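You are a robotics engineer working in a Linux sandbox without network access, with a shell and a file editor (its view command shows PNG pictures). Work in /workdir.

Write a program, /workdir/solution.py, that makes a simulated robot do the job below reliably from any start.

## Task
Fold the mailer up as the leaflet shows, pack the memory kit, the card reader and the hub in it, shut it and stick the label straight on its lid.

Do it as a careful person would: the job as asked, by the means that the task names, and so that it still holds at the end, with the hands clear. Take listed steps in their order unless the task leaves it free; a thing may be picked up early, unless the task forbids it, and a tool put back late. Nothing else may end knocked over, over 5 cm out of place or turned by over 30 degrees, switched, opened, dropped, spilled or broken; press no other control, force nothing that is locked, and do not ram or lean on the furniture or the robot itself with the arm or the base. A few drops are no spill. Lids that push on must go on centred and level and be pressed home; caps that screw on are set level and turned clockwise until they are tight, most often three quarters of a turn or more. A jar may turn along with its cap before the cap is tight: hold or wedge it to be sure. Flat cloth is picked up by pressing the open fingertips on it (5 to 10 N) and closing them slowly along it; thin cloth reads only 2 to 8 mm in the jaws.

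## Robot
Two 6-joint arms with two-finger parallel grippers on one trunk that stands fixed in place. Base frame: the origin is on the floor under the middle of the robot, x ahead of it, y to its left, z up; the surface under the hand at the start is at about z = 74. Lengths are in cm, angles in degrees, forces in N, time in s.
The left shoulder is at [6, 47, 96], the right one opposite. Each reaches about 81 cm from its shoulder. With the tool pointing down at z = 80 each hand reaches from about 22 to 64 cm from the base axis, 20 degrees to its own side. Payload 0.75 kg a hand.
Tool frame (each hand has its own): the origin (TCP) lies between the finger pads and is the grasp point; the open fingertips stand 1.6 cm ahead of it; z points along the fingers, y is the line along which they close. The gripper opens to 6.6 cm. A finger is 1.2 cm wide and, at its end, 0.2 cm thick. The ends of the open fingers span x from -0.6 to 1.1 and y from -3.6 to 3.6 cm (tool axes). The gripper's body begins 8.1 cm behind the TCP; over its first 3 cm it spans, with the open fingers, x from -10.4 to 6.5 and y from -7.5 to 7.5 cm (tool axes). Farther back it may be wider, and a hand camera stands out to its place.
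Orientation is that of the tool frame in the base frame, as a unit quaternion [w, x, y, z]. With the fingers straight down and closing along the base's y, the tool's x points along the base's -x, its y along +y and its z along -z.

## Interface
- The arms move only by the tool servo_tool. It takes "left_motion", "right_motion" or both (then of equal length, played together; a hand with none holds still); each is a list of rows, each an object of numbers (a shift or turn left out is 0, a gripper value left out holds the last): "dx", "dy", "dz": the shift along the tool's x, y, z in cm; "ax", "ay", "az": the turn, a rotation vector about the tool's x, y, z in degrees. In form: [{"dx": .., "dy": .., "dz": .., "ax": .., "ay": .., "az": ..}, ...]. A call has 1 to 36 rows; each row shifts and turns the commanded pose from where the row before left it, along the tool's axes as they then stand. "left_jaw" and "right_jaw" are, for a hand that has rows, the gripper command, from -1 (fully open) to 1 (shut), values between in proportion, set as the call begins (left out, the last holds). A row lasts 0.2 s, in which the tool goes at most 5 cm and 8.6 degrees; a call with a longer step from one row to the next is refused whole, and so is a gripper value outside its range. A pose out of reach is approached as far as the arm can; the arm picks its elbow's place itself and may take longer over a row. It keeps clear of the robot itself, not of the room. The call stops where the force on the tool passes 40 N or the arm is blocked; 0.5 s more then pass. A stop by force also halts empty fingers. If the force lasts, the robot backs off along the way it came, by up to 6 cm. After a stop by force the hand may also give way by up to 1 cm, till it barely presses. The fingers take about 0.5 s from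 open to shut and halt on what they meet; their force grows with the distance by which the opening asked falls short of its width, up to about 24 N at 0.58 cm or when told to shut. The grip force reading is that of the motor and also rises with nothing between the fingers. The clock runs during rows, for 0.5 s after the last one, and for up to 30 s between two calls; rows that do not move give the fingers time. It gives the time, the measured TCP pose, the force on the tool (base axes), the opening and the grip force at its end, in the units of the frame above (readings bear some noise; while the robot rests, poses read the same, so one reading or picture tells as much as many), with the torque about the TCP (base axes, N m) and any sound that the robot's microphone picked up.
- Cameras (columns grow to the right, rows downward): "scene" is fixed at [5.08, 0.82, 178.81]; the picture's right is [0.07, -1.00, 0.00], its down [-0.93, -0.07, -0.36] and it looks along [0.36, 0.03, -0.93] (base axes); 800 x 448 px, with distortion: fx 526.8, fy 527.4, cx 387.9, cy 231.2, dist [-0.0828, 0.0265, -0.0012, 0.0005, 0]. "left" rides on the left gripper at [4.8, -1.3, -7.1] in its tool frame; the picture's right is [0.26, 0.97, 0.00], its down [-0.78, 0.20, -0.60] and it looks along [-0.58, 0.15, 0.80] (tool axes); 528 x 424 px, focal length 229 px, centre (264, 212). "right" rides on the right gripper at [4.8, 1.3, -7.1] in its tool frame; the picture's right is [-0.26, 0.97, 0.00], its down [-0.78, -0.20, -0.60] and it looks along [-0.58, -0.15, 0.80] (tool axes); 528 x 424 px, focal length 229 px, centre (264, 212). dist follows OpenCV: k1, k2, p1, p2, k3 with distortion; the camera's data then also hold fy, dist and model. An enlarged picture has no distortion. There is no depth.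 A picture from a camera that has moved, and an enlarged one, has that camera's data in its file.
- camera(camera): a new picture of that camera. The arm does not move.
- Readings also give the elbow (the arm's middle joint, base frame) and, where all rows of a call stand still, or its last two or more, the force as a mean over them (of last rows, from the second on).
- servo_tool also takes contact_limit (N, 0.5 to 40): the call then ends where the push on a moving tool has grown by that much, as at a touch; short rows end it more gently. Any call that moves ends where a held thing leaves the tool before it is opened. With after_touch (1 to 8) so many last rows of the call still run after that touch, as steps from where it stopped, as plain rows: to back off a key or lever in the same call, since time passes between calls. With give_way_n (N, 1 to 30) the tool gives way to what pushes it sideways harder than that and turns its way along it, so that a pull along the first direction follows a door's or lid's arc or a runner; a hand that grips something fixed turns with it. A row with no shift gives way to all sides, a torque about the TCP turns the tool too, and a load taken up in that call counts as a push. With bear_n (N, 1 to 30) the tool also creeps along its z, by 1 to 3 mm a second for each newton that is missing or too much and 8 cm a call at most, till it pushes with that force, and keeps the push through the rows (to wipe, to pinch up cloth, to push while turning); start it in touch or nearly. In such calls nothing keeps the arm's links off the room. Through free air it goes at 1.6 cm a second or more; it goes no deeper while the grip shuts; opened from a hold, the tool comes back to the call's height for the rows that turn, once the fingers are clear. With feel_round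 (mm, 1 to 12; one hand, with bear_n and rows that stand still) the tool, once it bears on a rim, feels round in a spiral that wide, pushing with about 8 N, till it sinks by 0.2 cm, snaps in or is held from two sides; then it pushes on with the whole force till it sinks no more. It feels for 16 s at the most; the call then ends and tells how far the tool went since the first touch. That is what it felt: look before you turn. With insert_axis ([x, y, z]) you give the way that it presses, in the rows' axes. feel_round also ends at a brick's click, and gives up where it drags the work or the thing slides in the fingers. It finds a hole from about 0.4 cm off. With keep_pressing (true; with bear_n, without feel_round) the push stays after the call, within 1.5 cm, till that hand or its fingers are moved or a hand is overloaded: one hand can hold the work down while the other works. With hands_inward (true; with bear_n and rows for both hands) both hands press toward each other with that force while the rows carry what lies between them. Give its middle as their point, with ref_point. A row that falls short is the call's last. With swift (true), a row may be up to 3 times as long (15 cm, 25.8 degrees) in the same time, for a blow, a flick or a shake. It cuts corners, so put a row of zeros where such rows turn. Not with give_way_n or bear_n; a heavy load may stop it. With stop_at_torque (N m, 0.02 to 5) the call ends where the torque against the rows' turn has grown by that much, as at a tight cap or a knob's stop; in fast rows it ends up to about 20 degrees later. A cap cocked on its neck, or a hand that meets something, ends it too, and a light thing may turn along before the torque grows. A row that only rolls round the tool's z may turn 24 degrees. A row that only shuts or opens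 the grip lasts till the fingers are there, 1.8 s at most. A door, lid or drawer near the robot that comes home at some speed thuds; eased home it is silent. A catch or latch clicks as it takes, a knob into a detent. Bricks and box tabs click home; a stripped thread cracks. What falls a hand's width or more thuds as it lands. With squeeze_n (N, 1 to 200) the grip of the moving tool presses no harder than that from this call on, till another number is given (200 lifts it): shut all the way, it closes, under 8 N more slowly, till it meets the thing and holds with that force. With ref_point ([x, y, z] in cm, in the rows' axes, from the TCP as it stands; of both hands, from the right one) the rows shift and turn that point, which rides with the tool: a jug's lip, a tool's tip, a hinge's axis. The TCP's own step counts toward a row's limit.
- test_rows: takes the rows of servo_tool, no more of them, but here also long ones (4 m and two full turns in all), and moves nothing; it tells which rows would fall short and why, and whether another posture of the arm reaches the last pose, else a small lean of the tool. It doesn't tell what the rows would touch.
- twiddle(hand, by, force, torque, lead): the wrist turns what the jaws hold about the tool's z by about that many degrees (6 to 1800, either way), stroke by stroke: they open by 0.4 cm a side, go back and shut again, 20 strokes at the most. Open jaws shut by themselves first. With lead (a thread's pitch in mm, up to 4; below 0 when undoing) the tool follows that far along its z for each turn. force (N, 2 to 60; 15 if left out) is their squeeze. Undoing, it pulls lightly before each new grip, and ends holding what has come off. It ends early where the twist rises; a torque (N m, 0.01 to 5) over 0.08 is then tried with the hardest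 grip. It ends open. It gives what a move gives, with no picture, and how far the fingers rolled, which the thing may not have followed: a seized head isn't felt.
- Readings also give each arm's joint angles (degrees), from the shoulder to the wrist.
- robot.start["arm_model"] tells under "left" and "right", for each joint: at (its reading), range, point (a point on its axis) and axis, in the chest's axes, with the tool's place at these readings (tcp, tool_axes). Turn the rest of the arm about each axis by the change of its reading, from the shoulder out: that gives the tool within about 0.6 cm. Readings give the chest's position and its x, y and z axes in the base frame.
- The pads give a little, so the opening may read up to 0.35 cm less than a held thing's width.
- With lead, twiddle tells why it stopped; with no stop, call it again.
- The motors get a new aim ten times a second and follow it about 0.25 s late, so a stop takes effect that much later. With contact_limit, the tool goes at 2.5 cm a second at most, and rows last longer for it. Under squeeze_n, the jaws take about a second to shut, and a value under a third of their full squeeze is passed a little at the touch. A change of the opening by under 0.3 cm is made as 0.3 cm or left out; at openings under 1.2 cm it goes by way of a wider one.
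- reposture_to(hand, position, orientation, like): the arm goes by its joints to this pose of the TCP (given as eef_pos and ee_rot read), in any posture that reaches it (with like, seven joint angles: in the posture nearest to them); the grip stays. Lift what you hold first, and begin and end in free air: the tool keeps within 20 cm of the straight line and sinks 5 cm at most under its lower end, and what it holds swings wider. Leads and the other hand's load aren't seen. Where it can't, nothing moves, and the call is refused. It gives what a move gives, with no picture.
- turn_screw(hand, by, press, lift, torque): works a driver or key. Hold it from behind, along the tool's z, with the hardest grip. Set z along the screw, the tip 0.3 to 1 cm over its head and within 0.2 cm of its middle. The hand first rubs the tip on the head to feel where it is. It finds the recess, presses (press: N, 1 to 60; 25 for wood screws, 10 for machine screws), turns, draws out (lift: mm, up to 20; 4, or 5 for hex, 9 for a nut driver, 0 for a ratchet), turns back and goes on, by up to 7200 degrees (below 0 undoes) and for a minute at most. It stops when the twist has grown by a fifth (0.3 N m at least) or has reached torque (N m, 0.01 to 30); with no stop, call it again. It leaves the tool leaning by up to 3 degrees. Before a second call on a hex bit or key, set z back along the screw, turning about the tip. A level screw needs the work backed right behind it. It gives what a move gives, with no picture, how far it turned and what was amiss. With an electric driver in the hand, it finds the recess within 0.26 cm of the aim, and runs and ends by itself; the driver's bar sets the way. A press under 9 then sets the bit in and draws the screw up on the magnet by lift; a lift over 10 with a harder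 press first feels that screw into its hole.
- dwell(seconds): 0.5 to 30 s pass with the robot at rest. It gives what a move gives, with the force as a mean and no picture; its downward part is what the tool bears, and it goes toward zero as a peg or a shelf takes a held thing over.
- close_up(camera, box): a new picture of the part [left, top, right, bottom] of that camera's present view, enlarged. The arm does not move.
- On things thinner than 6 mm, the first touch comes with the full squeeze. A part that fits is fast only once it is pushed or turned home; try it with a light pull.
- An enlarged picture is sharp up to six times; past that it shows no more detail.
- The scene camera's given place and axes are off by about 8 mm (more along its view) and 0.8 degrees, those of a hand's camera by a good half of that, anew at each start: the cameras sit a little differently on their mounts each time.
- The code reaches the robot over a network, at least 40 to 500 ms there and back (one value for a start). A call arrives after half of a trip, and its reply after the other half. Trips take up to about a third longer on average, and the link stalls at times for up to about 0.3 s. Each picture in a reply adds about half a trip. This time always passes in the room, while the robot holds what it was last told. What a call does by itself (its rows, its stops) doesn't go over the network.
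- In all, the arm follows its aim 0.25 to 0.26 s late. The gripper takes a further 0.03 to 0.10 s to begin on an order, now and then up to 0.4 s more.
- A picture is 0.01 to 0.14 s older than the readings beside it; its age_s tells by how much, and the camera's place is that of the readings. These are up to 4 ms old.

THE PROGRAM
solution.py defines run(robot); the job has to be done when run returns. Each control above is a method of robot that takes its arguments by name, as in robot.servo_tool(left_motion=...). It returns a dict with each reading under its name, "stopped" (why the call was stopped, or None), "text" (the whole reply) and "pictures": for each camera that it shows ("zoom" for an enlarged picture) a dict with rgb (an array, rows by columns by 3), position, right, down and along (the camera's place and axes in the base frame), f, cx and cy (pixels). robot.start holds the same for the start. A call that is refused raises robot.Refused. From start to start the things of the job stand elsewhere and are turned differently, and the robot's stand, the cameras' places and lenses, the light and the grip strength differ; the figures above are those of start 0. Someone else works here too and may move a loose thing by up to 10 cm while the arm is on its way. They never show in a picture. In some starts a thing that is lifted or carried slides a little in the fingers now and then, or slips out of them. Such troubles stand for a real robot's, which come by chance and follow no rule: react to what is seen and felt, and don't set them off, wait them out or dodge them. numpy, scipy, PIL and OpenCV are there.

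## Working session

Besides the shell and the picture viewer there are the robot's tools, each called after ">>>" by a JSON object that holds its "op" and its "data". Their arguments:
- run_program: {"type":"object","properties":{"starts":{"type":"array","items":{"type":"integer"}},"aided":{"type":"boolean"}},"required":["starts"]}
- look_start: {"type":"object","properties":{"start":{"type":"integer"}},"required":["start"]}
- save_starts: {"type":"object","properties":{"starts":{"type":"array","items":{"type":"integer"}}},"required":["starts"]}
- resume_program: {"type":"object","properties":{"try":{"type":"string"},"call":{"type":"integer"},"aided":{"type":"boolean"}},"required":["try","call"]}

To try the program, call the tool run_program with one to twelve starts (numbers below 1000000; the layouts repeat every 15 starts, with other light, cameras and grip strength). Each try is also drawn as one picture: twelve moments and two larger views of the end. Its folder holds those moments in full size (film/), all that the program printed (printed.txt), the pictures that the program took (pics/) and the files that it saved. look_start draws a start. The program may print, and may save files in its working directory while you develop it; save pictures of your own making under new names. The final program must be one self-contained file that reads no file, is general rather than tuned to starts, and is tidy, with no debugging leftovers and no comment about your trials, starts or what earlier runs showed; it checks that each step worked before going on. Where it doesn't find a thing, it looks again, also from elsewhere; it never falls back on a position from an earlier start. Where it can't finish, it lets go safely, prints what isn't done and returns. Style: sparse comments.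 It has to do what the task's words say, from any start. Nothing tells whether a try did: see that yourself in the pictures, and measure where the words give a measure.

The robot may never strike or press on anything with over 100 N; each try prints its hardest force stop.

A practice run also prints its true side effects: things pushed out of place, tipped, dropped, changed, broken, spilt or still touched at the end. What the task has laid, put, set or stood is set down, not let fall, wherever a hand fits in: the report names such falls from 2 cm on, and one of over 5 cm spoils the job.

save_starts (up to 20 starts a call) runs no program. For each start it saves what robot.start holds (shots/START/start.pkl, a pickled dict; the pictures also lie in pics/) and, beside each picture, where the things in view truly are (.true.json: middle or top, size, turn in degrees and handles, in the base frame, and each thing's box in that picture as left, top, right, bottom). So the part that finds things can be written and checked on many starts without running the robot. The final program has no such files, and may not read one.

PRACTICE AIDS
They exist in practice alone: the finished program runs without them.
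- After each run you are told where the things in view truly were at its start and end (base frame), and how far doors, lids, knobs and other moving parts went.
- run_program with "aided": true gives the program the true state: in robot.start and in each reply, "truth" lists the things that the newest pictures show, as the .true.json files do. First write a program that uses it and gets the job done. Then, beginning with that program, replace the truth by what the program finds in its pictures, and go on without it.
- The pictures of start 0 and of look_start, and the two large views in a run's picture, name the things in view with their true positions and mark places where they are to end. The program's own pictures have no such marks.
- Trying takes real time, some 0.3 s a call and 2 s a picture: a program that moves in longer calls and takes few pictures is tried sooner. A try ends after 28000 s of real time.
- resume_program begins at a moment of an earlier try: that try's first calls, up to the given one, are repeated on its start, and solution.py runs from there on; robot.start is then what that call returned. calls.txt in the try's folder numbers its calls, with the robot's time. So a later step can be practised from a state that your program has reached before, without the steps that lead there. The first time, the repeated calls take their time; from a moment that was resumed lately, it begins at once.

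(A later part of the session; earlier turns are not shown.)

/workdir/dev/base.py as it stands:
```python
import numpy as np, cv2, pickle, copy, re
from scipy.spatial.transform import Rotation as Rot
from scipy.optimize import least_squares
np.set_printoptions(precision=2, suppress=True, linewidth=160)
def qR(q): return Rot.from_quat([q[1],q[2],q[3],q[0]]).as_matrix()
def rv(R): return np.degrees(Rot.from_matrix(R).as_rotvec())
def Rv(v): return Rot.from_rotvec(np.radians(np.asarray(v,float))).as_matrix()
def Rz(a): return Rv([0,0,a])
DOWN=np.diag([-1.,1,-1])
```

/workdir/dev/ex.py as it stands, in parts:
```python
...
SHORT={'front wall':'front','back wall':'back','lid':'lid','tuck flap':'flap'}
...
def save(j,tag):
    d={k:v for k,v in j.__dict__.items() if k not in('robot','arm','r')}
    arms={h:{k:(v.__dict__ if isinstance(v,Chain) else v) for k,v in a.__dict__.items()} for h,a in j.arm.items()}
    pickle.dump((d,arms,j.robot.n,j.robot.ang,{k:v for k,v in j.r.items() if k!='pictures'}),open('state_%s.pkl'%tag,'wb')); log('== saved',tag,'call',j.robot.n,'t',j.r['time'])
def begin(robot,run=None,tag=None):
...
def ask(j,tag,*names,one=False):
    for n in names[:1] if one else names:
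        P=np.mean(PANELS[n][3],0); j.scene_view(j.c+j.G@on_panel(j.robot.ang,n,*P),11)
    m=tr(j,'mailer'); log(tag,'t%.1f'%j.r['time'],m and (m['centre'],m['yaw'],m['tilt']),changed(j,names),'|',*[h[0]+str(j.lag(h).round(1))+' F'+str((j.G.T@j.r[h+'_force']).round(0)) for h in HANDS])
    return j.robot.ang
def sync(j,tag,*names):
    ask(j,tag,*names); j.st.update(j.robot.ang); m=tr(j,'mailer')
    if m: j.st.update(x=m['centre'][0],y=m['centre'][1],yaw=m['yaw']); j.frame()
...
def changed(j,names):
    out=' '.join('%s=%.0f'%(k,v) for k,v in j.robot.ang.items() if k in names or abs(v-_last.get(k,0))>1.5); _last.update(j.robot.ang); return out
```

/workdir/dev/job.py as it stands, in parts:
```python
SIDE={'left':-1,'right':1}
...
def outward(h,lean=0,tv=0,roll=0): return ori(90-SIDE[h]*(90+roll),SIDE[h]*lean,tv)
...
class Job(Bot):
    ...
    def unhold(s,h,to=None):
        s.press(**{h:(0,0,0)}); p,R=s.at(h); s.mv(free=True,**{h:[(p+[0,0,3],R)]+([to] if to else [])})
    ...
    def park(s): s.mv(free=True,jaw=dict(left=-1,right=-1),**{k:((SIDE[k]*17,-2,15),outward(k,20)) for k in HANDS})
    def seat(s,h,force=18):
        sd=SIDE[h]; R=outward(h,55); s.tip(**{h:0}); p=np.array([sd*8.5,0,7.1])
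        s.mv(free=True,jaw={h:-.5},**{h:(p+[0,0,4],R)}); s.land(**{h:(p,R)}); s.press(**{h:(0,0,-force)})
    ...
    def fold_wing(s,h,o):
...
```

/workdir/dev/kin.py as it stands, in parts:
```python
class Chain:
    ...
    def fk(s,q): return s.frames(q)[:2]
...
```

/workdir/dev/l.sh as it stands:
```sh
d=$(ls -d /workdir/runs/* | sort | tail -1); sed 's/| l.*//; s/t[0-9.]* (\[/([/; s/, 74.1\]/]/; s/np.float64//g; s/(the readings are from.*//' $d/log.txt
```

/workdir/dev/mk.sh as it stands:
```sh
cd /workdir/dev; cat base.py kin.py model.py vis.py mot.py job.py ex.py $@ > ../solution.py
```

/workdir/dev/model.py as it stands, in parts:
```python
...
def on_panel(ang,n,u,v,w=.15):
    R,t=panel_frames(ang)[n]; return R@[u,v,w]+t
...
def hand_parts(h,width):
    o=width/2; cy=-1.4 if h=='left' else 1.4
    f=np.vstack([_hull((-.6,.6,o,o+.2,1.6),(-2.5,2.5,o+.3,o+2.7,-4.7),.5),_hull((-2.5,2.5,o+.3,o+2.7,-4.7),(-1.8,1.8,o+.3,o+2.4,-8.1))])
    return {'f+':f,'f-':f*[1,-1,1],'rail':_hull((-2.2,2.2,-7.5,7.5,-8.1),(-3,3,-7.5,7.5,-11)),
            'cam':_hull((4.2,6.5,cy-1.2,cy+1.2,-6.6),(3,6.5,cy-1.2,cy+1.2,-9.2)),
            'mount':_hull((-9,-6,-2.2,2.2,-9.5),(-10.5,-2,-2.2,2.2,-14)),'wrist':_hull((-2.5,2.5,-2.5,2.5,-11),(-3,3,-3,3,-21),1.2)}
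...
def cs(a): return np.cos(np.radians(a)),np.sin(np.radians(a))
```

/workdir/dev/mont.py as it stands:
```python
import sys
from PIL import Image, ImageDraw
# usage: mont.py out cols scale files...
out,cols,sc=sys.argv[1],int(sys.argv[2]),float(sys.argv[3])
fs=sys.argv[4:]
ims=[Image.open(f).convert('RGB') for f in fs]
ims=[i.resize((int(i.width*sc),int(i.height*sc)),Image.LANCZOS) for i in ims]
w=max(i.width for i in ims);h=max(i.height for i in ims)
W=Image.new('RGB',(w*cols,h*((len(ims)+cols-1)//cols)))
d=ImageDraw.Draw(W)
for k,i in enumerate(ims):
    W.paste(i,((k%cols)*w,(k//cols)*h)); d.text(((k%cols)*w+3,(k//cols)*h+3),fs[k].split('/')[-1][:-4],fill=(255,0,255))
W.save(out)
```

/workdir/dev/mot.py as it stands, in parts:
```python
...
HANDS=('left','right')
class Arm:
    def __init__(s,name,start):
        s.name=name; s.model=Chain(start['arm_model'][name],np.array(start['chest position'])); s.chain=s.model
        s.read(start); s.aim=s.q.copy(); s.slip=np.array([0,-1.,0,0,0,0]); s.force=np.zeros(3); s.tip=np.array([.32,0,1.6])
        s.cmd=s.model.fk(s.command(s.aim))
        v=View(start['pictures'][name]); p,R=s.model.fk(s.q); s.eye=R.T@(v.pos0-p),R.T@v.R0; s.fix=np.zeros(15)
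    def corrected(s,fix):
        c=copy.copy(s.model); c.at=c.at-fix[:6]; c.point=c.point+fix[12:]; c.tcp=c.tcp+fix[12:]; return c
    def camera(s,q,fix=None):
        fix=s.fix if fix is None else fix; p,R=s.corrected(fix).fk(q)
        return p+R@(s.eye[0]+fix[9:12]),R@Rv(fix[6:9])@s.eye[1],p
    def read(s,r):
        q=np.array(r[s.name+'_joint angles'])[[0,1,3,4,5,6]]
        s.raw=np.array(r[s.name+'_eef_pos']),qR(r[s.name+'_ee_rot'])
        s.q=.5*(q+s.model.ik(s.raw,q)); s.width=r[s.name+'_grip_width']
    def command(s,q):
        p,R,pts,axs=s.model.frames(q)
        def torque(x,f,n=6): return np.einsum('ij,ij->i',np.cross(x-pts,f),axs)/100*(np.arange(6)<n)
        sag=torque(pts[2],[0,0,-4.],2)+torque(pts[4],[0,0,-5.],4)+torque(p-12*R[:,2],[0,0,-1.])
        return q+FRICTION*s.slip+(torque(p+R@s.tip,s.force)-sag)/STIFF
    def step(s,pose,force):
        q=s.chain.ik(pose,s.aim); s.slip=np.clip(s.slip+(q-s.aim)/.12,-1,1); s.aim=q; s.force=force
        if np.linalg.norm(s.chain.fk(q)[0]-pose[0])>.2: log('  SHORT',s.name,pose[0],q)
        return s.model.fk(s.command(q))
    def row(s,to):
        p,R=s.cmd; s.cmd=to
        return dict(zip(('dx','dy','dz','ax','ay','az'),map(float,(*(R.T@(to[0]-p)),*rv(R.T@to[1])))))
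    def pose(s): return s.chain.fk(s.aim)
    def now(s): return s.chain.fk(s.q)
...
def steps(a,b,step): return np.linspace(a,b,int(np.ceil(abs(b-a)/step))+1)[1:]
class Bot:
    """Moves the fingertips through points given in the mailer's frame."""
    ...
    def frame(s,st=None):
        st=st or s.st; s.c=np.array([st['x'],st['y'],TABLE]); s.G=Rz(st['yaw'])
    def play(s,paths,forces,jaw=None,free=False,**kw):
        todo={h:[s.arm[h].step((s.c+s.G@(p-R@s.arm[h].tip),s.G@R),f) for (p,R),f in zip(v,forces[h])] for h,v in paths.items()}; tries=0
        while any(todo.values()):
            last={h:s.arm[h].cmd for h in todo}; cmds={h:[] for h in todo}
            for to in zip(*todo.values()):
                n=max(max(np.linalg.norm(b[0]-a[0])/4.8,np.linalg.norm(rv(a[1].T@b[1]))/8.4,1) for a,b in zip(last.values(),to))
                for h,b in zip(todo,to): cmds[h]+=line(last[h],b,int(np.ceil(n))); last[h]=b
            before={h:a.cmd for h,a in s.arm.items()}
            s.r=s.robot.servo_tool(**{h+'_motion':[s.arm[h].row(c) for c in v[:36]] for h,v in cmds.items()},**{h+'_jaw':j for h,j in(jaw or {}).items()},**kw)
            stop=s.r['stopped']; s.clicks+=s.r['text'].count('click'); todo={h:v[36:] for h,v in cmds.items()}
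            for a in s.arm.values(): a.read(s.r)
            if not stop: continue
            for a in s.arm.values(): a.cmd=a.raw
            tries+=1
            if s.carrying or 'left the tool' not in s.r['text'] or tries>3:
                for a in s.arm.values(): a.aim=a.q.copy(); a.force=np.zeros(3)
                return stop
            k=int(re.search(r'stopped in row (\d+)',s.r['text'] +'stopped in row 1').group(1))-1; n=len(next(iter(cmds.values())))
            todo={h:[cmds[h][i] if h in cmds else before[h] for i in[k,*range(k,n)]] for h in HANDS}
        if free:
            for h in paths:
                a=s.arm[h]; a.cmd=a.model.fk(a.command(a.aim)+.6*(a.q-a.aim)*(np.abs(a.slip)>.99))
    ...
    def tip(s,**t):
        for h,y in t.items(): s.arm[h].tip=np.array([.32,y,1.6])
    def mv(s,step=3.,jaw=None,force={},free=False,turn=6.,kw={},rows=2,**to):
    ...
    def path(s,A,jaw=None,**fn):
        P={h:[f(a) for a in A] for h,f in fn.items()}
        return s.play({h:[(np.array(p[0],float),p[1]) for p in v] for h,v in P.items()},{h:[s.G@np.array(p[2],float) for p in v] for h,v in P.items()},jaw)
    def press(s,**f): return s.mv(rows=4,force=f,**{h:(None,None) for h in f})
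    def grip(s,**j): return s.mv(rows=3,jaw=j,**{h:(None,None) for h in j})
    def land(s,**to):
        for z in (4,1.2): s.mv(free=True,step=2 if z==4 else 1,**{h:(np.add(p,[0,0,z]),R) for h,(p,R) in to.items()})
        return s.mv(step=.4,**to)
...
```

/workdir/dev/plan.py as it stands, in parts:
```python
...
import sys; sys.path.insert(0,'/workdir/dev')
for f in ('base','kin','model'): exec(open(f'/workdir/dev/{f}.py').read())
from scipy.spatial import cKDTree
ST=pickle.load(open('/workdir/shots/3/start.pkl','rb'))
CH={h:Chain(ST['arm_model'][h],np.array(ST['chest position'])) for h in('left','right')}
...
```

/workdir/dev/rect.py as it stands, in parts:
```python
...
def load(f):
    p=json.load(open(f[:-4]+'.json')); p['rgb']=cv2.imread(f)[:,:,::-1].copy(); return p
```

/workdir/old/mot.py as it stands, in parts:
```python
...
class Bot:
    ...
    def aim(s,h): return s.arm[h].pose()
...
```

```bash
cd /workdir; sh dev/l.sh
```

```text
wall 0.23
moved ([32.4, 3.8, 74.2], -90.0, 0) back=86 lid=-31 
== saved near call 479 t 699.1
wing 14 ([32.6, 3.5], -90.0, 0) back=90 lid=-17 wingR=26 
wing 50 ([32.6, 3.5], -90.0, 0) lid=-17 wingR=54 
wing 90 ([32.6, 3.5], -90.0, 0) topL=100 outerL=95 lid=-30 wingR=96 
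wing 130 ([32.6, 3.5], -90.0, 0) lid=-50 wingR=136 
wing 175 ([32.6, 3.5], -90.0, 0) lid=-76 wingR=172 
rest ([32.6, 3.6], -91.0, 0) topL=94 outerL=90 back=85 lid=-33 wingR=94 
== saved wR call 504 t 738.7
wing 14 ([32.6, 3.6], -91.0, 0) back=90 wingL=24 lid=-14 
wing 50 ([32.6, 3.6], -91.0, 0) wingL=55 lid=-16 
wing 90 ([32.6, 3.6], -91.0, 0) topR=98 outerR=95 wingL=103 lid=-34 
wing 130 ([32.6, 3.6], -91.0, 0) wingL=142 lid=-50 
wing 175 ([32.6, 3.6], -91.0, 0) wingL=172 lid=-78 
rest ([32.7, 3.7], -90.0, 0) topR=94 outerR=90 back=85 wingL=95 lid=-36 
== saved wL call 529 t 778.6
```

```bash
cd /workdir; python3 - <<'E'
p='/workdir/dev/job.py'; t=open(p).read()
t=t.replace("""    def seat(s,h,force=18):
        sd=SIDE[h]; R=outward(h,55); s.tip(**{h:0}); p=np.array([sd*8.5,0,7.1])""","""    def seat(s,h,force=18,u=8.5,lean=55):
        sd=SIDE[h]; R=outward(h,lean); s.tip(**{h:0}); p=np.array([sd*u,0,6.66+.5*cs(lean)[1]])""")
t+='''    def fold_flap(s,h='left',o='right',top=114):
        sd=SIDE[h]; L0=s.st['lid']+s.st['back']-90; g={**s.st,'back':90}
        def at(L,tilt): return on_panel({**g,'lid':L,'flap':0},'flap',-sd*1,22.6,.35),outward(h,np.interp(tilt,[0,40],[14,5]),-tilt)
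        s.seat(o,15); p,R=at(L0,0); s.tip(**{h:sd*3.3})
        s.mv(free=True,jaw={h:-1},**{h:[((sd*10,4,24),R),(p+[0,-.5,8],R)]}); s.land(**{h:(p+[0,-.5,0],R)}); ask(s,'in','flap','lid',one=True)
        for w in(5.2,3.8,2.4,1.2,0): s.tip(**{h:sd*w/2}); s.mv(jaw={h:1-w/3.3},force={h:(0,3,0)},**{h:(p,R)})
        s.grip(**{h:1}); ask(s,'forked %.1f'%s.arm[h].width,'flap','lid',one=True)
        def arc(k,load=1): return *at(L0+k*(-62-L0),k*(top-55)),np.array([0,3,-3*k])*load
        for k0,k1 in((0,.5),(.5,1)): s.path(steps(k0,k1,.06),**{h:arc}); ask(s,'flap %.1f'%k1,'flap','lid',one=True)
        s.path(steps(1,.25,.1),**{h:lambda k:arc(k,0)}); s.grip(**{h:0}); p,R=s.at(h); s.mv(free=True,**{h:(p-R[:,2]*9,R)})
        s.unhold(o); s.park(); sync(s,'rest','flap','lid')
'''
open(p,'w').write(t)
E
cat > dev/e20.py <<'E'
def run(robot):
    j=s=begin(robot,'056','wL'); changed(j,())
    j.fold_flap(); save(j,'flap')
E
sh dev/mk.sh e20.py
```

```text
(no output)
```

>>> {"op": "resume_program", "data": {"try": "runs/056_start3", "call": 529, "aided": true}}

```text
start 3: the program ran to its end; ended at 825 s after 29 calls; force stops 0; side effects: post mailer flap is still touched; picture: runs/057_start3/film.png
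truly, at the start (base frame, cm): mailer middle [35.4, 11.3, 74.1], turned -87.0 degrees; memory kit middle [45.4, 42.0, 75.2], turned 82.0 degrees; mailer inside top [35.8, 11.3, 74.3], turned -87.0 degrees; card reader middle [52.9, 40.9, 75.2], turned 82.0 degrees; hub middle [60.5, 39.9, 75.2], turned 82.0 degrees; label middle [32.9, -32.3, 81.5], turned -95.0 degrees; mailer right outer wall middle [35.9, -1.3, 74.1], turned to -0.0 degrees (shut 90.0, open 0.0); mailer right wall top middle [36.1, -4.8, 74.1], turned to 0.0 degrees (shut 90.0, open 0.0); mailer right inner wall middle [36.2, -8.4, 74.1], turned to 0.0 degrees (shut 90.0, open 0.0); mailer right front ear middle [27.4, -0.4, 74.1], turned to -0.0 degrees (shut 90.0, open 0.0); mailer right back ear middle [44.4, 0.3, 74.1], turned to 0.0 degrees (shut 90.0, open 0.0); mailer left inner wall middle [34.5, 31.0, 74.1], turned to 0.0 degrees (shut 90.0, open 0.0); mailer left wall top middle [34.6, 27.5, 74.1], turned to 0.0 degrees (shut 90.0, open 0.0); order tray middle [52.9, 40.9, 74.4], turned 82.0 degrees; mailer left back ear middle [43.3, 23.1, 74.1], turned to 0.0 degrees (shut 90.0, open 0.0); mailer front wall middle [26.7, 10.9, 74.1], turned to 0.0 degrees (shut 90.0, open 0.0)
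truly, at the end (base frame, cm): mailer middle [26.5, 4.0, 74.4], turned -90.0 degrees; memory kit middle [45.4, 42.0, 75.2], turned 82.0 degrees; mailer inside top [26.9, 4.0, 74.6], turned -90.0 degrees; card reader middle [52.9, 40.9, 75.2], turned 82.0 degrees; hub middle [60.5, 39.9, 75.2], turned 82.0 degrees; label middle [32.9, -32.3, 81.5], turned -95.0 degrees; mailer tuck flap middle [36.2, 4.0, 93.6], turned to 1.3 degrees (shut 90.0, open 0.0); mailer right lid wing middle [31.1, -4.1, 86.9], turned to 93.7 degrees (shut 90.0, open 0.0); mailer lid middle [33.4, 4.0, 86.0], turned to -25.0 degrees (shut 90.0, open 0.0); mailer right wall top middle [26.2, -5.0, 80.9], turned to 93.7 degrees (shut 90.0, open 0.0); mailer left lid wing middle [31.1, 12.0, 86.9], turned to 95.0 degrees (shut 90.0, open 0.0); mailer right back ear middle [29.3, -5.0, 77.6], turned to 89.5 degrees (shut 90.0, open 0.0); mailer right outer wall middle [26.4, -5.4, 77.7], turned to 89.6 degrees (shut 90.0, open 0.0); mailer right inner wall middle [26.4, -4.7, 77.7], turned to 85.7 degrees (shut 90.0, open 0.0); mailer right front ear middle [23.3, -5.0, 77.4], turned to 89.5 degrees (shut 90.0, open 0.0); mailer back wall middle [31.7, 4.0, 77.9], turned to 91.1 degrees (shut 90.0, open 0.0)
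truly, parts that move: mailer right outer wall turns from 90 (shut) to 0 (open) degrees: -0 at the start, -0 to 90.4 on the way, 89.6 at the end; mailer right wall top turns from 90 (shut) to 0 (open) degrees: 0 at the start, 0 to 94.9 on the way, 93.7 at the end; mailer right inner wall turns from 90 (shut) to 0 (open) degrees: 0 at the start, 0 to 85.7 on the way, 85.7 at the end; mailer right front ear turns from 90 (shut) to 0 (open) degrees: -0 at the start, -0 to 90.1 on the way, 89.5 at the end; mailer right back ear turns from 90 (shut) to 0 (open) degrees: 0 at the start, 0 to 90.1 on the way, 89.5 at the end; mailer left inner wall turns from 90 (shut) to 0 (open) degrees: 0 at the start, 0 to 85.7 on the way, 85.7 at the end; mailer left wall top turns from 90 (shut) to 0 (open) degrees: 0 at the start, 0 to 93.7 on the way, 93.7 at the end; mailer left back ear turns from 90 (shut) to 0 (open) degrees: 0 at the start, 0 to 89.5 on the way, 89.5 at the end
```

```bash
cd /workdir; sh dev/l.sh
```

```text
  SHORT left [47.73  2.78 98.53] [ 43.38  61.39   4.    11.13 104.66 -43.77]
  SHORT left [47.41  3.12 96.34] [ 43.38  67.54   4.    11.38 107.74 -43.13]
  SHORT left [47.73  2.78 94.53] [ 43.38  68.     4.    11.41 106.62 -43.3 ]
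  SHORT left [47.09  3.38 91.49] [ 43.38  68.     4.    11.63 110.06 -42.62]
  SHORT left [47.73  2.78 91.73] [ 43.38  68.     4.    11.85 112.93 -42.02]
  SHORT left [45.09  5.26 91.26] [ 43.38  68.     4.    11.86 113.09 -41.99]
  SHORT left [45.33  5.03 91.2 ] [ 43.38  68.     4.    11.87 113.27 -41.95]
  SHORT left [45.58  4.8  91.14] [ 43.38  68.     4.    11.89 113.45 -41.91]
  SHORT left [45.82  4.57 91.07] [ 43.38  68.     4.    11.91 113.63 -41.87]
  SHORT left [46.06  4.35 91.  ] [ 43.38  68.     4.    11.92 113.83 -41.83]
  SHORT left [46.3   4.12 90.94] [ 43.38  68.     4.    11.94 114.02 -41.79]
  SHORT left [46.54  3.89 90.87] [ 43.38  68.     4.    11.96 114.22 -41.75]
  SHORT left [46.78  3.67 90.8 ] [ 43.38  68.     4.    11.97 114.43 -41.7 ]
  SHORT left [47.02  3.44 90.74] [ 43.38  68.     4.    11.99 114.63 -41.66]
  SHORT left [47.26  3.22 90.67] [ 43.38  68.     4.    12.01 114.84 -41.61]
  SHORT left [47.49  3.   90.6 ] [ 43.38  68.     4.    12.03 115.05 -41.57]
  SHORT left [47.73  2.78 90.53] [ 43.38  68.     4.    12.05 115.26 -41.52]
in ([32.8, 3.8], -90.0, 0) back=89 lid=-35 flap=0 
  SHORT left [45.36  4.94 91.14] [ 43.42  68.     4.    12.08 115.56 -41.41]
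  SHORT left [46.45  3.85 90.84] [ 43.47  68.     4.    12.12 116.04 -41.26]
  SHORT left [47.53  2.78 90.53] [ 43.52  68.     4.    12.16 116.62 -41.1 ]
  SHORT left [44.58  5.4  91.26] [ 43.63  68.     4.    12.31 117.95 -40.67]
  SHORT left [45.34  4.52 91.03] [ 43.75  68.     4.    12.42 119.06 -40.29]
  SHORT left [46.09  3.64 90.78] [ 43.88  68.     4.    12.49 120.02 -39.96]
  SHORT left [46.83  2.78 90.53] [ 44.    68.     4.    12.54 120.86 -39.67]
  SHORT left [43.38  5.93 91.48] [ 44.12  68.     4.    12.71 122.06 -39.25]
  SHORT left [44.3   4.87 91.18] [ 44.24  68.     4.    12.83 123.   -38.89]
  SHORT left [45.22  3.82 90.86] [ 44.37  68.     4.    12.9  123.79 -38.59]
  SHORT left [46.13  2.78 90.53] [ 44.51  68.     4.    12.94 124.   -38.2 ]
  SHORT left [42.18  6.48 91.78] [ 44.6   68.     4.    13.09 124.   -37.86]
  SHORT left [43.02  5.55 91.48] [ 44.69  68.     4.    13.22 124.   -37.48]
  SHORT left [43.86  4.62 91.18] [ 44.79  68.     4.    13.32 124.   -37.07]
  SHORT left [44.7   3.7  90.86] [ 44.91  68.     4.    13.38 124.   -36.65]
  SHORT left [45.53  2.78 90.53] [ 45.03  68.     4.    13.39 124.   -36.22]
  SHORT left [41.69  6.16 91.8 ] [ 45.12  68.     4.    13.56 124.   -35.84]
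  SHORT left [42.5   5.31 91.5 ] [ 45.22  68.     4.    13.7  124.   -35.43]
  SHORT left [43.31  4.46 91.19] [ 45.33  68.     4.    13.81 124.   -35.  ]
  SHORT left [44.12  3.62 90.87] [ 45.44  68.     4.    13.87 124.   -34.57]
  SHORT left [44.93  2.78 90.53] [ 45.57  68.     4.    13.86 124.   -34.16]
forked 0.3 ([32.7, 3.9, 74.2], -90.0, 0) lid=-17 flap=-2 
  SHORT left [45.01  2.76 90.38] [ 46.57  68.     4.    10.23 124.   -35.59]
  SHORT left [45.08  2.73 90.23] [ 47.53  68.     4.     6.18 124.   -38.18]
  SHORT left [45.15  2.71 90.06] [ 48.4   68.     4.     1.7  124.   -42.16]
  SHORT left [45.22  2.69 89.89] [ 49.16  68.     4.    -3.15 124.   -47.54]
  SHORT left [45.29  2.67 89.71] [ 49.82  68.     4.    -8.17 124.   -53.97]
  SHORT left [45.36  2.65 89.52] [ 50.42  68.     4.   -13.15 124.   -60.81]
  SHORT left [45.42  2.63 89.32] [ 51.    68.     4.   -17.95 124.   -67.45]
  SHORT left [45.49  2.61 89.11] [ 51.61  68.     4.   -22.53 124.   -73.57]
  SHORT left [45.55  2.59 88.9 ] [ 52.28  68.     4.   -26.95 124.   -79.07]
flap 0.5 ([36.7, 12.8, 75.2], -118.0, 6) lid=-14 flap=6 
  SHORT left [45.61  2.57 88.68] [ 53.03  68.     4.   -31.23 124.   -83.93]
  SHORT left [45.68  2.55 88.45] [ 53.86  68.     4.   -35.43 124.   -88.17]
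  SHORT left [45.74  2.52 88.21] [ 54.78  68.     4.   -39.58 124.   -91.83]
  SHORT left [45.8   2.52 87.96] [ 55.52  68.     4.   -43.17 124.   -95.81]
  SHORT left [45.86  2.52 87.72] [ 56.2   68.     4.   -46.49 124.   -99.71]
  SHORT left [45.92  2.52 87.46] [  56.92   68.      4.    -49.73  124.   -103.33]
  SHORT left [45.98  2.52 87.2 ] [  57.7    68.      4.    -52.94  124.   -106.66]
  SHORT left [46.04  2.52 86.93] [  58.54   68.      4.    -56.18  124.   -109.69]
  SHORT left [46.1   2.52 86.66] [  59.44   68.      4.    -59.45  124.   -112.43]
flap 1.0 ([43.6, 21.1, 80.6], -143.0, 29) lid=-32 flap=-1 
  SHORT left [46.    2.52 87.12] [  58.35   68.      4.    -54.7   124.   -106.91]
  SHORT left [45.9   2.52 87.56] [  56.97   68.      4.    -49.13  124.   -101.48]
  SHORT left [45.8   2.52 87.98] [ 55.68  68.     4.   -43.36 124.   -95.28]
  SHORT left [45.69  2.54 88.39] [ 54.25  68.     4.   -36.8  124.   -89.  ]
  SHORT left [45.59  2.58 88.77] [ 52.75  68.     4.   -29.48 124.   -81.92]
  SHORT left [45.48  2.61 89.14] [ 51.47  68.     4.   -21.75 124.   -72.9 ]
  SHORT left [45.37  2.65 89.48] [ 50.39  68.     4.   -13.56 124.   -62.  ]
  SHORT left [45.26  2.68 89.8 ] [ 49.38  68.     4.    -5.15 124.   -50.54]
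  SHORT left [42.19  7.09 94.66] [ 49.63  65.62   4.    -4.97 124.   -50.32]
  SHORT left [42.54  6.29 97.54] [ 49.87  63.33   4.    -4.77 124.   -50.08]
  SHORT left [ 42.89   5.49 100.41] [ 50.11  61.14   4.    -4.57 124.   -49.82]
  SHORT left [39.78  9.19 97.09] [ 48.85  68.     4.    -4.89 124.   -55.56]
  SHORT left [38.27 11.15 96.03] [ 47.49  68.     4.    -4.16 124.   -59.48]
  SHORT left [36.76 13.11 94.97] [ 46.14  68.     4.     0.46 124.   -55.9 ]
  SHORT left [35.25 15.07 93.89] [ 45.46  68.     4.    27.46 124.    -7.25]
  SHORT left [33.74 17.03 92.81] [ 45.64  68.     4.    56.87 124.    51.7 ]
  SHORT left [32.22 18.99 91.71] [ 44.42  68.     4.    65.36 124.    63.71]
  SHORT left [30.7  20.95 90.61] [ 42.53  68.     4.    73.65 124.    72.89]
  !! 556 824.3 ['left hand out of reach, approached as far as the arm can: row 12 (row 12: joint 5 at its end (1 is at the shoulder); short by 1.4 cm and 8.0 degrees)']
rest ([26.6, 4.0, 74.4], -90.0, 3) lid=-25 flap=1 
== saved flap call 558 t 824.3
```

```bash
cd /workdir; python3 - <<'E'
p='/workdir/dev/mot.py'; t=open(p).read()
t=t.replace("        if np.linalg.norm(s.chain.fk(q)[0]-pose[0])>.2: log('  SHORT',s.name,pose[0],q)\n","        s.short=max(s.short,np.linalg.norm(s.chain.fk(q)[0]-pose[0]))\n")
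t=t.replace("class Arm:\n","class Arm:\n    short=0\n")
t=t.replace("for h,v in paths.items()}; tries=0\n","""for h,v in paths.items()}; tries=0
        for a in s.arm.values():
            if a.short>.2: log('  SHORT',a.name,'%.1f'%a.short,a.aim.round()); a.short=0
""")
open(p,'w').write(t)
p='/workdir/dev/job.py'; t=open(p).read()
t=t.replace("outward(h,np.interp(tilt,[0,40],[14,5]),-tilt)","outward(h,np.interp(tilt,[20,50],[12,5]),-tilt)")
t=t.replace("p,R=at(L0,0); s.tip(**{h:sd*3.3})","p,R=at(L0,20); s.tip(**{h:sd*3.3})")
t=t.replace("**{h:[((sd*10,4,24),R),(p+[0,-.5,8],R)]}); s.land(**{h:(p+[0,-.5,0],R)});","**{h:[((sd*12,0,20),R),(p-R[:,2]*7+[0,-.5,0],R)]}); s.mv(step=1,**{h:(p+[0,-.5,0],R)});")
t=t.replace("*at(L0+k*(-62-L0),k*(top-55))","*at(L0+k*(-62-L0),20+k*(top-75))")
open(p,'w').write(t)
E
cat > dev/dry.py <<'E'
# dry run: perfect tracking, reports reach and clearances per source line
import sys,glob
for f in ('base','kin','model','vis','mot','job'): exec(compile(open(f'/workdir/dev/{f}.py').read(),f,'exec'))
from scipy.spatial import cKDTree
def log(*a): pass
look=ask=sync=save=lambda *a,**k:None
ST=pickle.load(open('/workdir/shots/3/start.pkl','rb'))
BOX=dict(front=89,back=89,outerL=90,outerR=90,topL=94,topR=94,innerL=86,innerR=86,earFL=90,earFR=90,earBL=90,earBR=90,lid=-35)
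class Dry(Job):
    def __init__(s,**st):
        s.robot=type('R',(),dict(start=ST)); Bot.__init__(s,s.robot); s.r=dict(ST); s.st.update(st); s.frame(); s.out={}; s.clicks=2
    def play(s,paths,forces,jaw=None,free=False,**kw):
        f=sys._getframe(); 
        while f.f_code.co_filename=='mot' or f.f_code.co_name=='play': f=f.f_back
        o=s.out.setdefault('%s:%d'%(f.f_code.co_name,f.f_lineno),{})
        for h,j in (jaw or {}).items(): s.arm[h].width=(1-j)*3.3
        for i in range(len(next(iter(paths.values())))):
            for h,v in paths.items():
                a=s.arm[h]; p,R=v[i]; q0=a.aim; a.short=0; a.step((s.c+s.G@(p-R@a.tip),s.G@R),forces[h][i]); a.q=a.aim.copy()
                o['short '+h]=min(o.get('short '+h,9),2.2-a.short*10 if a.short>.1 else 9)
                m=np.minimum(a.aim-a.chain.range[:,0],a.chain.range[:,1]-a.aim); k=f'lim {h}{m.argmin()}'; o[k]=min(o.get(k,99),m.min()-3)
                if np.abs(a.aim-q0).max()>25: o['jump '+h]=-np.abs(a.aim-q0).max()
            W={}
            for h,a in s.arm.items():
                p,R=a.pose(); W[h]=np.vstack(list(hand_parts(h,a.width).values()))[::3]@R.T+p
                if h in paths:
                    o['plat '+h]=min(o.get('plat '+h,9),np.hypot(np.maximum(W[h][:,0]-19,0),np.maximum(W[h][:,2]-83.3,0)).min()-1.5)
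            o['hands']=min(o.get('hands',9),cKDTree(W['left']).query(W['right'])[0].min())
    def find(s,*a,**k): pass
    def hand_view(s,*a,**k): pass
    def feel(s,h,p,R): s.land(**{h:(np.r_[p[:2],0],R)})
    def report(s,tag=''):
        bad=[k+' '+' '.join('%s %.1f'%(n,v if n[0]!='s' else (2.2-v)/10) for n,v in o.items() if v<1.5) for k,o in s.out.items() if min(o.values())<1.5]
        print(tag,'; '.join(bad) or 'ok'); s.out={}
E
cat > /tmp/p.py <<'E'
exec(open('/workdir/dev/dry.py').read())
for x,y in((32.7,3.7),(31,3),(31,7),(30,0),(31,10)):
    j=Dry(x=x,y=y,yaw=-90,**BOX); j.park(); j.out={}; j.fold_wing('right','left'); j.fold_wing('left','right'); j.fold_flap(); j.report((x,y))
print(j.arm['left'].chain.range)
E
python3 /tmp/p.py
```

```text
(32.7, 3.7) fold_wing:200 hands 0.6; fold_wing:201 hands 0.6
(31, 3) hold:51 plat left 1.5 plat right 1.5; fold_wing:200 hands 0.6; fold_wing:201 hands 0.6; unhold:53 plat left 1.5 plat right 1.5
(31, 7) hold:51 plat left 1.5 plat right 1.5; fold_wing:200 hands 0.6; fold_wing:201 hands 0.6; unhold:53 plat left 1.5 plat right 1.5
(30, 0) hold:51 plat left 0.5 plat right 0.5; fold_wing:200 hands 0.6; fold_wing:201 hands 0.6; unhold:53 plat left 0.5 plat right 0.5
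(31, 10) hold:51 plat left 1.5 plat right 1.5; fold_wing:200 hands 0.6; fold_wing:201 hands 0.6; unhold:53 plat left 1.5 plat right 1.5
[[-175.  175.]
 [-104.   70.]
 [   2.  178.]
 [-175.  175.]
 [-105.  126.]
 [-175.  175.]]
```

>>> {"op": "resume_program", "data": {"try": "runs/056_start3", "call": 529, "aided": true}}

```text
start 3: the program ran to its end; ended at 825 s after 29 calls; force stops 0; side effects: none; picture: runs/058_start3/film.png
truly, at the start (base frame, cm): mailer middle [35.4, 11.3, 74.1], turned -87.0 degrees; memory kit middle [45.4, 42.0, 75.2], turned 82.0 degrees; mailer inside top [35.8, 11.3, 74.3], turned -87.0 degrees; card reader middle [52.9, 40.9, 75.2], turned 82.0 degrees; hub middle [60.5, 39.9, 75.2], turned 82.0 degrees; label middle [32.9, -32.3, 81.5], turned -95.0 degrees; mailer right outer wall middle [35.9, -1.3, 74.1], turned to -0.0 degrees (shut 90.0, open 0.0); mailer right wall top middle [36.1, -4.8, 74.1], turned to 0.0 degrees (shut 90.0, open 0.0); mailer right inner wall middle [36.2, -8.4, 74.1], turned to 0.0 degrees (shut 90.0, open 0.0); mailer right front ear middle [27.4, -0.4, 74.1], turned to -0.0 degrees (shut 90.0, open 0.0); mailer right back ear middle [44.4, 0.3, 74.1], turned to 0.0 degrees (shut 90.0, open 0.0); mailer left inner wall middle [34.5, 31.0, 74.1], turned to 0.0 degrees (shut 90.0, open 0.0); mailer left wall top middle [34.6, 27.5, 74.1], turned to 0.0 degrees (shut 90.0, open 0.0); order tray middle [52.9, 40.9, 74.4], turned 82.0 degrees; mailer left back ear middle [43.3, 23.1, 74.1], turned to 0.0 degrees (shut 90.0, open 0.0); mailer front wall middle [26.7, 10.9, 74.1], turned to 0.0 degrees (shut 90.0, open 0.0)
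truly, at the end (base frame, cm): mailer middle [32.4, 5.5, 74.1], turned -95.0 degrees; memory kit middle [45.4, 42.0, 75.2], turned 82.0 degrees; mailer inside top [32.8, 5.4, 74.3], turned -95.0 degrees; card reader middle [52.9, 40.9, 75.2], turned 82.0 degrees; hub middle [60.5, 39.9, 75.2], turned 82.0 degrees; label middle [32.9, -32.3, 81.5], turned -95.0 degrees; mailer tuck flap middle [44.9, 4.5, 91.8], turned to 0.8 degrees (shut 90.0, open 0.0); mailer right lid wing middle [37.9, -3.0, 86.4], turned to 93.8 degrees (shut 90.0, open 0.0); mailer right wall top middle [31.6, -3.5, 80.6], turned to 93.7 degrees (shut 90.0, open 0.0); mailer lid middle [40.5, 4.8, 85.0], turned to -34.1 degrees (shut 90.0, open 0.0); mailer left lid wing middle [39.2, 12.9, 86.3], turned to 95.0 degrees (shut 90.0, open 0.0); mailer right outer wall middle [31.6, -3.8, 77.4], turned to 89.6 degrees (shut 90.0, open 0.0); mailer right inner wall middle [31.7, -3.1, 77.4], turned to 85.7 degrees (shut 90.0, open 0.0); mailer right back ear middle [34.6, -3.7, 77.2], turned to 89.5 degrees (shut 90.0, open 0.0); mailer right front ear middle [28.6, -3.3, 77.3], turned to 89.5 degrees (shut 90.0, open 0.0); mailer back wall middle [37.7, 5.0, 77.4], turned to 90.8 degrees (shut 90.0, open 0.0)
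truly, parts that move: mailer right outer wall turns from 90 (shut) to 0 (open) degrees: -0 at the start, -0 to 90.4 on the way, 89.6 at the end; mailer right wall top turns from 90 (shut) to 0 (open) degrees: 0 at the start, 0 to 93.8 on the way, 93.7 at the end; mailer right inner wall turns from 90 (shut) to 0 (open) degrees: 0 at the start, 0 to 85.7 on the way, 85.7 at the end; mailer right front ear turns from 90 (shut) to 0 (open) degrees: -0 at the start, -0 to 90.2 on the way, 89.5 at the end; mailer right back ear turns from 90 (shut) to 0 (open) degrees: 0 at the start, 0 to 90.1 on the way, 89.5 at the end; mailer left inner wall turns from 90 (shut) to 0 (open) degrees: 0 at the start, 0 to 85.7 on the way, 85.7 at the end; mailer left wall top turns from 90 (shut) to 0 (open) degrees: 0 at the start, 0 to 93.7 on the way, 93.7 at the end; mailer left back ear turns from 90 (shut) to 0 (open) degrees: 0 at the start, 0 to 89.5 on the way, 89.5 at the end
```

```bash
cd /workdir; sh dev/mk.sh e20.py
```

```text
(no output)
```

>>> {"op": "resume_program", "data": {"try": "runs/056_start3", "call": 529, "aided": true}}

```text
start 3: the program ran to its end; ended at 821 s after 29 calls; force stops 0; side effects: none; picture: runs/059_start3/film.png
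truly, at the start (base frame, cm): mailer middle [35.4, 11.3, 74.1], turned -87.0 degrees; memory kit middle [45.4, 42.0, 75.2], turned 82.0 degrees; mailer inside top [35.8, 11.3, 74.3], turned -87.0 degrees; card reader middle [52.9, 40.9, 75.2], turned 82.0 degrees; hub middle [60.5, 39.9, 75.2], turned 82.0 degrees; label middle [32.9, -32.3, 81.5], turned -95.0 degrees; mailer right outer wall middle [35.9, -1.3, 74.1], turned to -0.0 degrees (shut 90.0, open 0.0); mailer right wall top middle [36.1, -4.8, 74.1], turned to 0.0 degrees (shut 90.0, open 0.0); mailer right inner wall middle [36.2, -8.4, 74.1], turned to 0.0 degrees (shut 90.0, open 0.0); mailer right front ear middle [27.4, -0.4, 74.1], turned to -0.0 degrees (shut 90.0, open 0.0); mailer right back ear middle [44.4, 0.3, 74.1], turned to 0.0 degrees (shut 90.0, open 0.0); mailer left inner wall middle [34.5, 31.0, 74.1], turned to 0.0 degrees (shut 90.0, open 0.0); mailer left wall top middle [34.6, 27.5, 74.1], turned to 0.0 degrees (shut 90.0, open 0.0); order tray middle [52.9, 40.9, 74.4], turned 82.0 degrees; mailer left back ear middle [43.3, 23.1, 74.1], turned to 0.0 degrees (shut 90.0, open 0.0); mailer front wall middle [26.7, 10.9, 74.1], turned to 0.0 degrees (shut 90.0, open 0.0)
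truly, at the end (base frame, cm): mailer middle [34.1, 4.4, 74.1], turned -94.0 degrees; memory kit middle [45.4, 42.0, 75.2], turned 82.0 degrees; mailer inside top [34.5, 4.4, 74.3], turned -94.0 degrees; card reader middle [52.9, 40.9, 75.2], turned 82.0 degrees; hub middle [60.5, 39.9, 75.2], turned 82.0 degrees; label middle [32.9, -32.3, 81.5], turned -95.0 degrees; mailer left wall top middle [34.7, 13.4, 80.6], turned to 93.7 degrees (shut 90.0, open 0.0); mailer right wall top middle [33.6, -4.6, 80.6], turned to 93.6 degrees (shut 90.0, open 0.0); mailer right lid wing middle [40.5, -4.0, 86.2], turned to 94.1 degrees (shut 90.0, open 0.0); mailer left lid wing middle [41.5, 11.9, 86.2], turned to 95.2 degrees (shut 90.0, open 0.0); mailer left front ear middle [31.7, 13.6, 77.3], turned to 89.5 degrees (shut 90.0, open 0.0); mailer left outer wall middle [34.7, 13.7, 77.4], turned to 89.6 degrees (shut 90.0, open 0.0); mailer left inner wall middle [34.7, 13.0, 77.4], turned to 85.7 degrees (shut 90.0, open 0.0); mailer right outer wall middle [33.6, -4.9, 77.4], turned to 89.6 degrees (shut 90.0, open 0.0); mailer right front ear middle [30.6, -4.4, 77.3], turned to 89.5 degrees (shut 90.0, open 0.0); mailer right inner wall middle [33.6, -4.2, 77.4], turned to 85.8 degrees (shut 90.0, open 0.0)
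truly, parts that move: mailer right outer wall turns from 90 (shut) to 0 (open) degrees: -0 at the start, -0 to 90.4 on the way, 89.6 at the end; mailer right wall top turns from 90 (shut) to 0 (open) degrees: 0 at the start, 0 to 93.8 on the way, 93.6 at the end; mailer right inner wall turns from 90 (shut) to 0 (open) degrees: 0 at the start, 0 to 85.8 on the way, 85.8 at the end; mailer right front ear turns from 90 (shut) to 0 (open) degrees: -0 at the start, -0 to 90.1 on the way, 89.5 at the end; mailer right back ear turns from 90 (shut) to 0 (open) degrees: 0 at the start, 0 to 90.1 on the way, 89.5 at the end; mailer left inner wall turns from 90 (shut) to 0 (open) degrees: 0 at the start, 0 to 85.7 on the way, 85.7 at the end; mailer left wall top turns from 90 (shut) to 0 (open) degrees: 0 at the start, 0 to 93.7 on the way, 93.7 at the end; mailer left back ear turns from 90 (shut) to 0 (open) degrees: 0 at the start, 0 to 89.5 on the way, 89.5 at the end
```

```bash
cd /workdir; sh dev/l.sh
```

```text
in ([32.8, 3.8], -90.0, 0) back=89 lid=-39 flap=0 
  !! 540 796.0 ['stopped in row 2 (left hand): the held thing left the tool; the commanded pose is now the measured one']
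  !! 542 798.9 ['stopped in row 2 (left hand): the held thing left the tool; the commanded pose is now the measured one']
forked 0.4 ([32.9, 3.9], -91.0, 0) lid=-51 flap=65 
flap 0.5 ([33.4, 4.0, 74.3], -92.0, 1) back=85 lid=-59 flap=99 
flap 1.0 ([34.3, 4.0, 74.3], -94.0, 1) front=92 lid=-65 flap=128 
rest ([34.1, 4.4], -94.0, 0) lid=-39 flap=128 
== saved flap call 558 t 819.7
```

```bash
cd /workdir; cat >> dev/job.py <<'E'
    def shut(s,h='left',o='right'):
        sd=SIDE[h]; L0=s.st['lid']+s.st['back']-90; f0=s.st['flap']; s.tip(**{h:-sd*3.3})
        def arc(t):
            L=np.interp(t,[L0,45,65,105],[L0,45,49,89]); f=np.interp(t,[45,65,74,105],[f0,112,110,90]); g=dict(back=90,lid=L,flap=f)
            c,n=cs(f); d=np.sqrt(6.6**2-(5.1*n)**2)-5.1*c; d=np.interp(t,[25,45],[1.4,d]) if t<=74 else np.interp(t,[74,85,105],[d,5.9,4.6])
            A=on_panel(g,'lid',0,22.4-d,0); B=on_panel(g,'flap',0,27.2,0); B[2]=max(B[2],7.5)
            tilt=np.degrees(np.arcsin(np.clip((B[2]-A[2])/6.6,-1,1))); tilt=np.interp(t,[L0,0,18,32,45],[-20,0,13,13,tilt]) if t<=74 else np.interp(t,[74,105],[tilt,3])
            R=outward(h,np.interp(t,[20,45],[18,10]),tilt)
            if L<tilt+5: A=on_panel(g,'lid',0,22.4,0)+1.4*R[:,2]
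            return A,R,np.interp(t,[L0,0,45,65,105],[0,3.5,4,4,8])*np.array([0,-cs(L)[0]*np.interp(t,[45,65],[1,.3]),-cs(L)[1]])
        s.seat(o,16,9.2,68); p,R,_=arc(L0)
        s.mv(free=True,jaw={h:-1},**{h:[((sd*12,0,20),R),(p-R[:,2]*8+[0,1,0],R)]}); s.mv(step=1,**{h:(p+[0,1,0],R)}); s.mv(step=.5,**{h:(p,R)})
        T=[L0,0,22,34,45,55,65,74,82,105]
        for t0,t1 in zip(T,T[1:]): s.path(steps(t0,t1,2.5 if t0>0 else 4),**{h:arc}); look(s,'shut %d'%t1,h); look(s,'',size=24,at=(0,0,8))
        s.press(**{h:(0,0,0)}); s.mv(free=True,**{h:(s.at(h)[0]+[0,0,8],None)}); s.unhold(o); s.park(); look(s,'rest',update=True)
E
cat > /tmp/p.py <<'E'
exec(open('/workdir/dev/dry.py').read())
for x,y,yaw in((34.1,4.4,-94),(32.5,4,-90),(32,0,-90)):
    j=Dry(x=x,y=y,yaw=yaw,flap=68,**BOX); j.park(); j.out={}; j.shut(); j.report((x,y))
E
python3 /tmp/p.py
cat > dev/e20.py <<'E'
def run(robot):
    j=s=begin(robot,'059','flap'); changed(j,()); sync(s,'','flap'); j.st['flap']=min(j.st['flap'],70)
    j.shut(); save(j,'shut')
E
sh dev/mk.sh e20.py
```

```text
(34.1, 4.4) ok
(32.5, 4) ok
(32, 0) ok
```

>>> {"op": "resume_program", "data": {"try": "runs/059_start3", "call": 558, "aided": true}}

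```text
start 3: the program ran to its end; ended at 868 s after 42 calls; force stops 0; side effects: post mailer lid is still touched; post mailer left dust is still touched; post mailer left side is still touched; post mailer does not stay where it was left; picture: runs/060_start3/film.png
truly, at the start (base frame, cm): mailer middle [35.4, 11.3, 74.1], turned -87.0 degrees; memory kit middle [45.4, 42.0, 75.2], turned 82.0 degrees; mailer inside top [35.8, 11.3, 74.3], turned -87.0 degrees; card reader middle [52.9, 40.9, 75.2], turned 82.0 degrees; hub middle [60.5, 39.9, 75.2], turned 82.0 degrees; label middle [32.9, -32.3, 81.5], turned -95.0 degrees; mailer right outer wall middle [35.9, -1.3, 74.1], turned to -0.0 degrees (shut 90.0, open 0.0); mailer right wall top middle [36.1, -4.8, 74.1], turned to 0.0 degrees (shut 90.0, open 0.0); mailer right inner wall middle [36.2, -8.4, 74.1], turned to 0.0 degrees (shut 90.0, open 0.0); mailer right front ear middle [27.4, -0.4, 74.1], turned to -0.0 degrees (shut 90.0, open 0.0); mailer right back ear middle [44.4, 0.3, 74.1], turned to 0.0 degrees (shut 90.0, open 0.0); mailer left inner wall middle [34.5, 31.0, 74.1], turned to 0.0 degrees (shut 90.0, open 0.0); mailer left wall top middle [34.6, 27.5, 74.1], turned to 0.0 degrees (shut 90.0, open 0.0); order tray middle [52.9, 40.9, 74.4], turned 82.0 degrees; mailer left back ear middle [43.3, 23.1, 74.1], turned to 0.0 degrees (shut 90.0, open 0.0); mailer front wall middle [26.7, 10.9, 74.1], turned to 0.0 degrees (shut 90.0, open 0.0)
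truly, at the end (base frame, cm): mailer middle [24.8, 11.1, 74.8], turned -79.0 degrees; memory kit middle [45.4, 42.0, 75.2], turned 82.0 degrees; card reader middle [52.9, 40.9, 75.2], turned 82.0 degrees; hub middle [60.5, 39.9, 75.2], turned 82.0 degrees; label middle [32.9, -32.3, 81.5], turned -95.0 degrees; mailer left lid wing middle [28.5, 21.9, 86.3], turned to 69.9 degrees (shut 90.0, open 0.0); mailer tuck flap middle [32.7, 14.0, 92.8], turned to 66.7 degrees (shut 90.0, open 0.0); mailer lid middle [32.2, 13.4, 85.9], turned to -28.6 degrees (shut 90.0, open 0.0); mailer left wall top middle [22.9, 20.4, 80.6], turned to 93.6 degrees (shut 90.0, open 0.0); mailer left back ear middle [25.9, 20.7, 77.2], turned to 89.5 degrees (shut 90.0, open 0.0); mailer left inner wall middle [23.0, 19.8, 77.4], turned to 85.7 degrees (shut 90.0, open 0.0); mailer left outer wall middle [22.9, 20.5, 77.4], turned to 89.6 degrees (shut 90.0, open 0.0); mailer back wall middle [30.0, 12.4, 78.0], turned to 91.0 degrees (shut 90.0, open 0.0); mailer right lid wing middle [31.7, 5.2, 87.5], turned to 93.9 degrees (shut 90.0, open 0.0); mailer right wall top middle [26.5, 2.8, 81.8], turned to 93.6 degrees (shut 90.0, open 0.0); mailer right outer wall middle [26.6, 2.2, 78.7], turned to 89.6 degrees (shut 90.0, open 0.0)
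truly, parts that move: mailer right outer wall turns from 90 (shut) to 0 (open) degrees: -0 at the start, -0 to 90.4 on the way, 89.6 at the end; mailer right wall top turns from 90 (shut) to 0 (open) degrees: 0 at the start, 0 to 93.8 on the way, 93.6 at the end; mailer right inner wall turns from 90 (shut) to 0 (open) degrees: 0 at the start, 0 to 85.8 on the way, 85.8 at the end; mailer right front ear turns from 90 (shut) to 0 (open) degrees: -0 at the start, -0 to 90.1 on the way, 89.5 at the end; mailer right back ear turns from 90 (shut) to 0 (open) degrees: 0 at the start, 0 to 90.1 on the way, 89.5 at the end; mailer left inner wall turns from 90 (shut) to 0 (open) degrees: 0 at the start, 0 to 85.7 on the way, 85.7 at the end; mailer left wall top turns from 90 (shut) to 0 (open) degrees: 0 at the start, 0 to 93.7 on the way, 93.6 at the end; mailer left back ear turns from 90 (shut) to 0 (open) degrees: 0 at the start, 0 to 89.5 on the way, 89.5 at the end
```

```bash
cd /workdir; sh dev/l.sh; python3 dev/mont.py /tmp/a.png 4 0.45 $(ls runs/060*/pics/*zoom.png | tail -10)
```

```text
 ([34.1, 4.4], -94.0, 0) flap=128 
shut 0 ([28.2, 5.2, 74.2], -99.0, 0) back=90 lid=-30 flap=67 
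 ([28.2, 5.2, 74.2], -99.0, 0)  
shut 22 ([25.7, 5.7], -98.0, 0) lid=-26 
 ([25.7, 5.7], -98.0, 0)  
shut 34 ([24.8, 5.7], -98.0, 0)  
 ([24.8, 5.7], -98.0, 0)  
shut 45 ([24.1, 5.8], -97.0, 0) flap=71 
 ([24.1, 5.8], -97.0, 0)  
shut 55 ([24.1, 5.8], -97.0, 0) lid=-32 flap=85 
 ([24.1, 5.8], -97.0, 0)  
shut 65 ([23.9, 5.9], -96.0, 0) lid=-47 flap=97 
 ([23.9, 5.9], -96.0, 0)  
shut 74 ([23.7, 6.1], -95.0, 0) lid=-44 flap=102 
 ([23.7, 6.1], -95.0, 0)  
shut 82 ([23.6, 6.1], -94.0, 0) lid=-50 
 ([23.6, 6.1, 74.2], -94.0, 0)  
shut 105 ([23.2, 6.3, 74.2], -92.0, 0) lid=-59 
 ([23.2, 6.3, 74.2], -92.0, 0)  
rest ([24.8, 11.1, 74.8], -79.0, 4) wingL=70 lid=-29 flap=67 
== saved shut call 600 t 867.4
```

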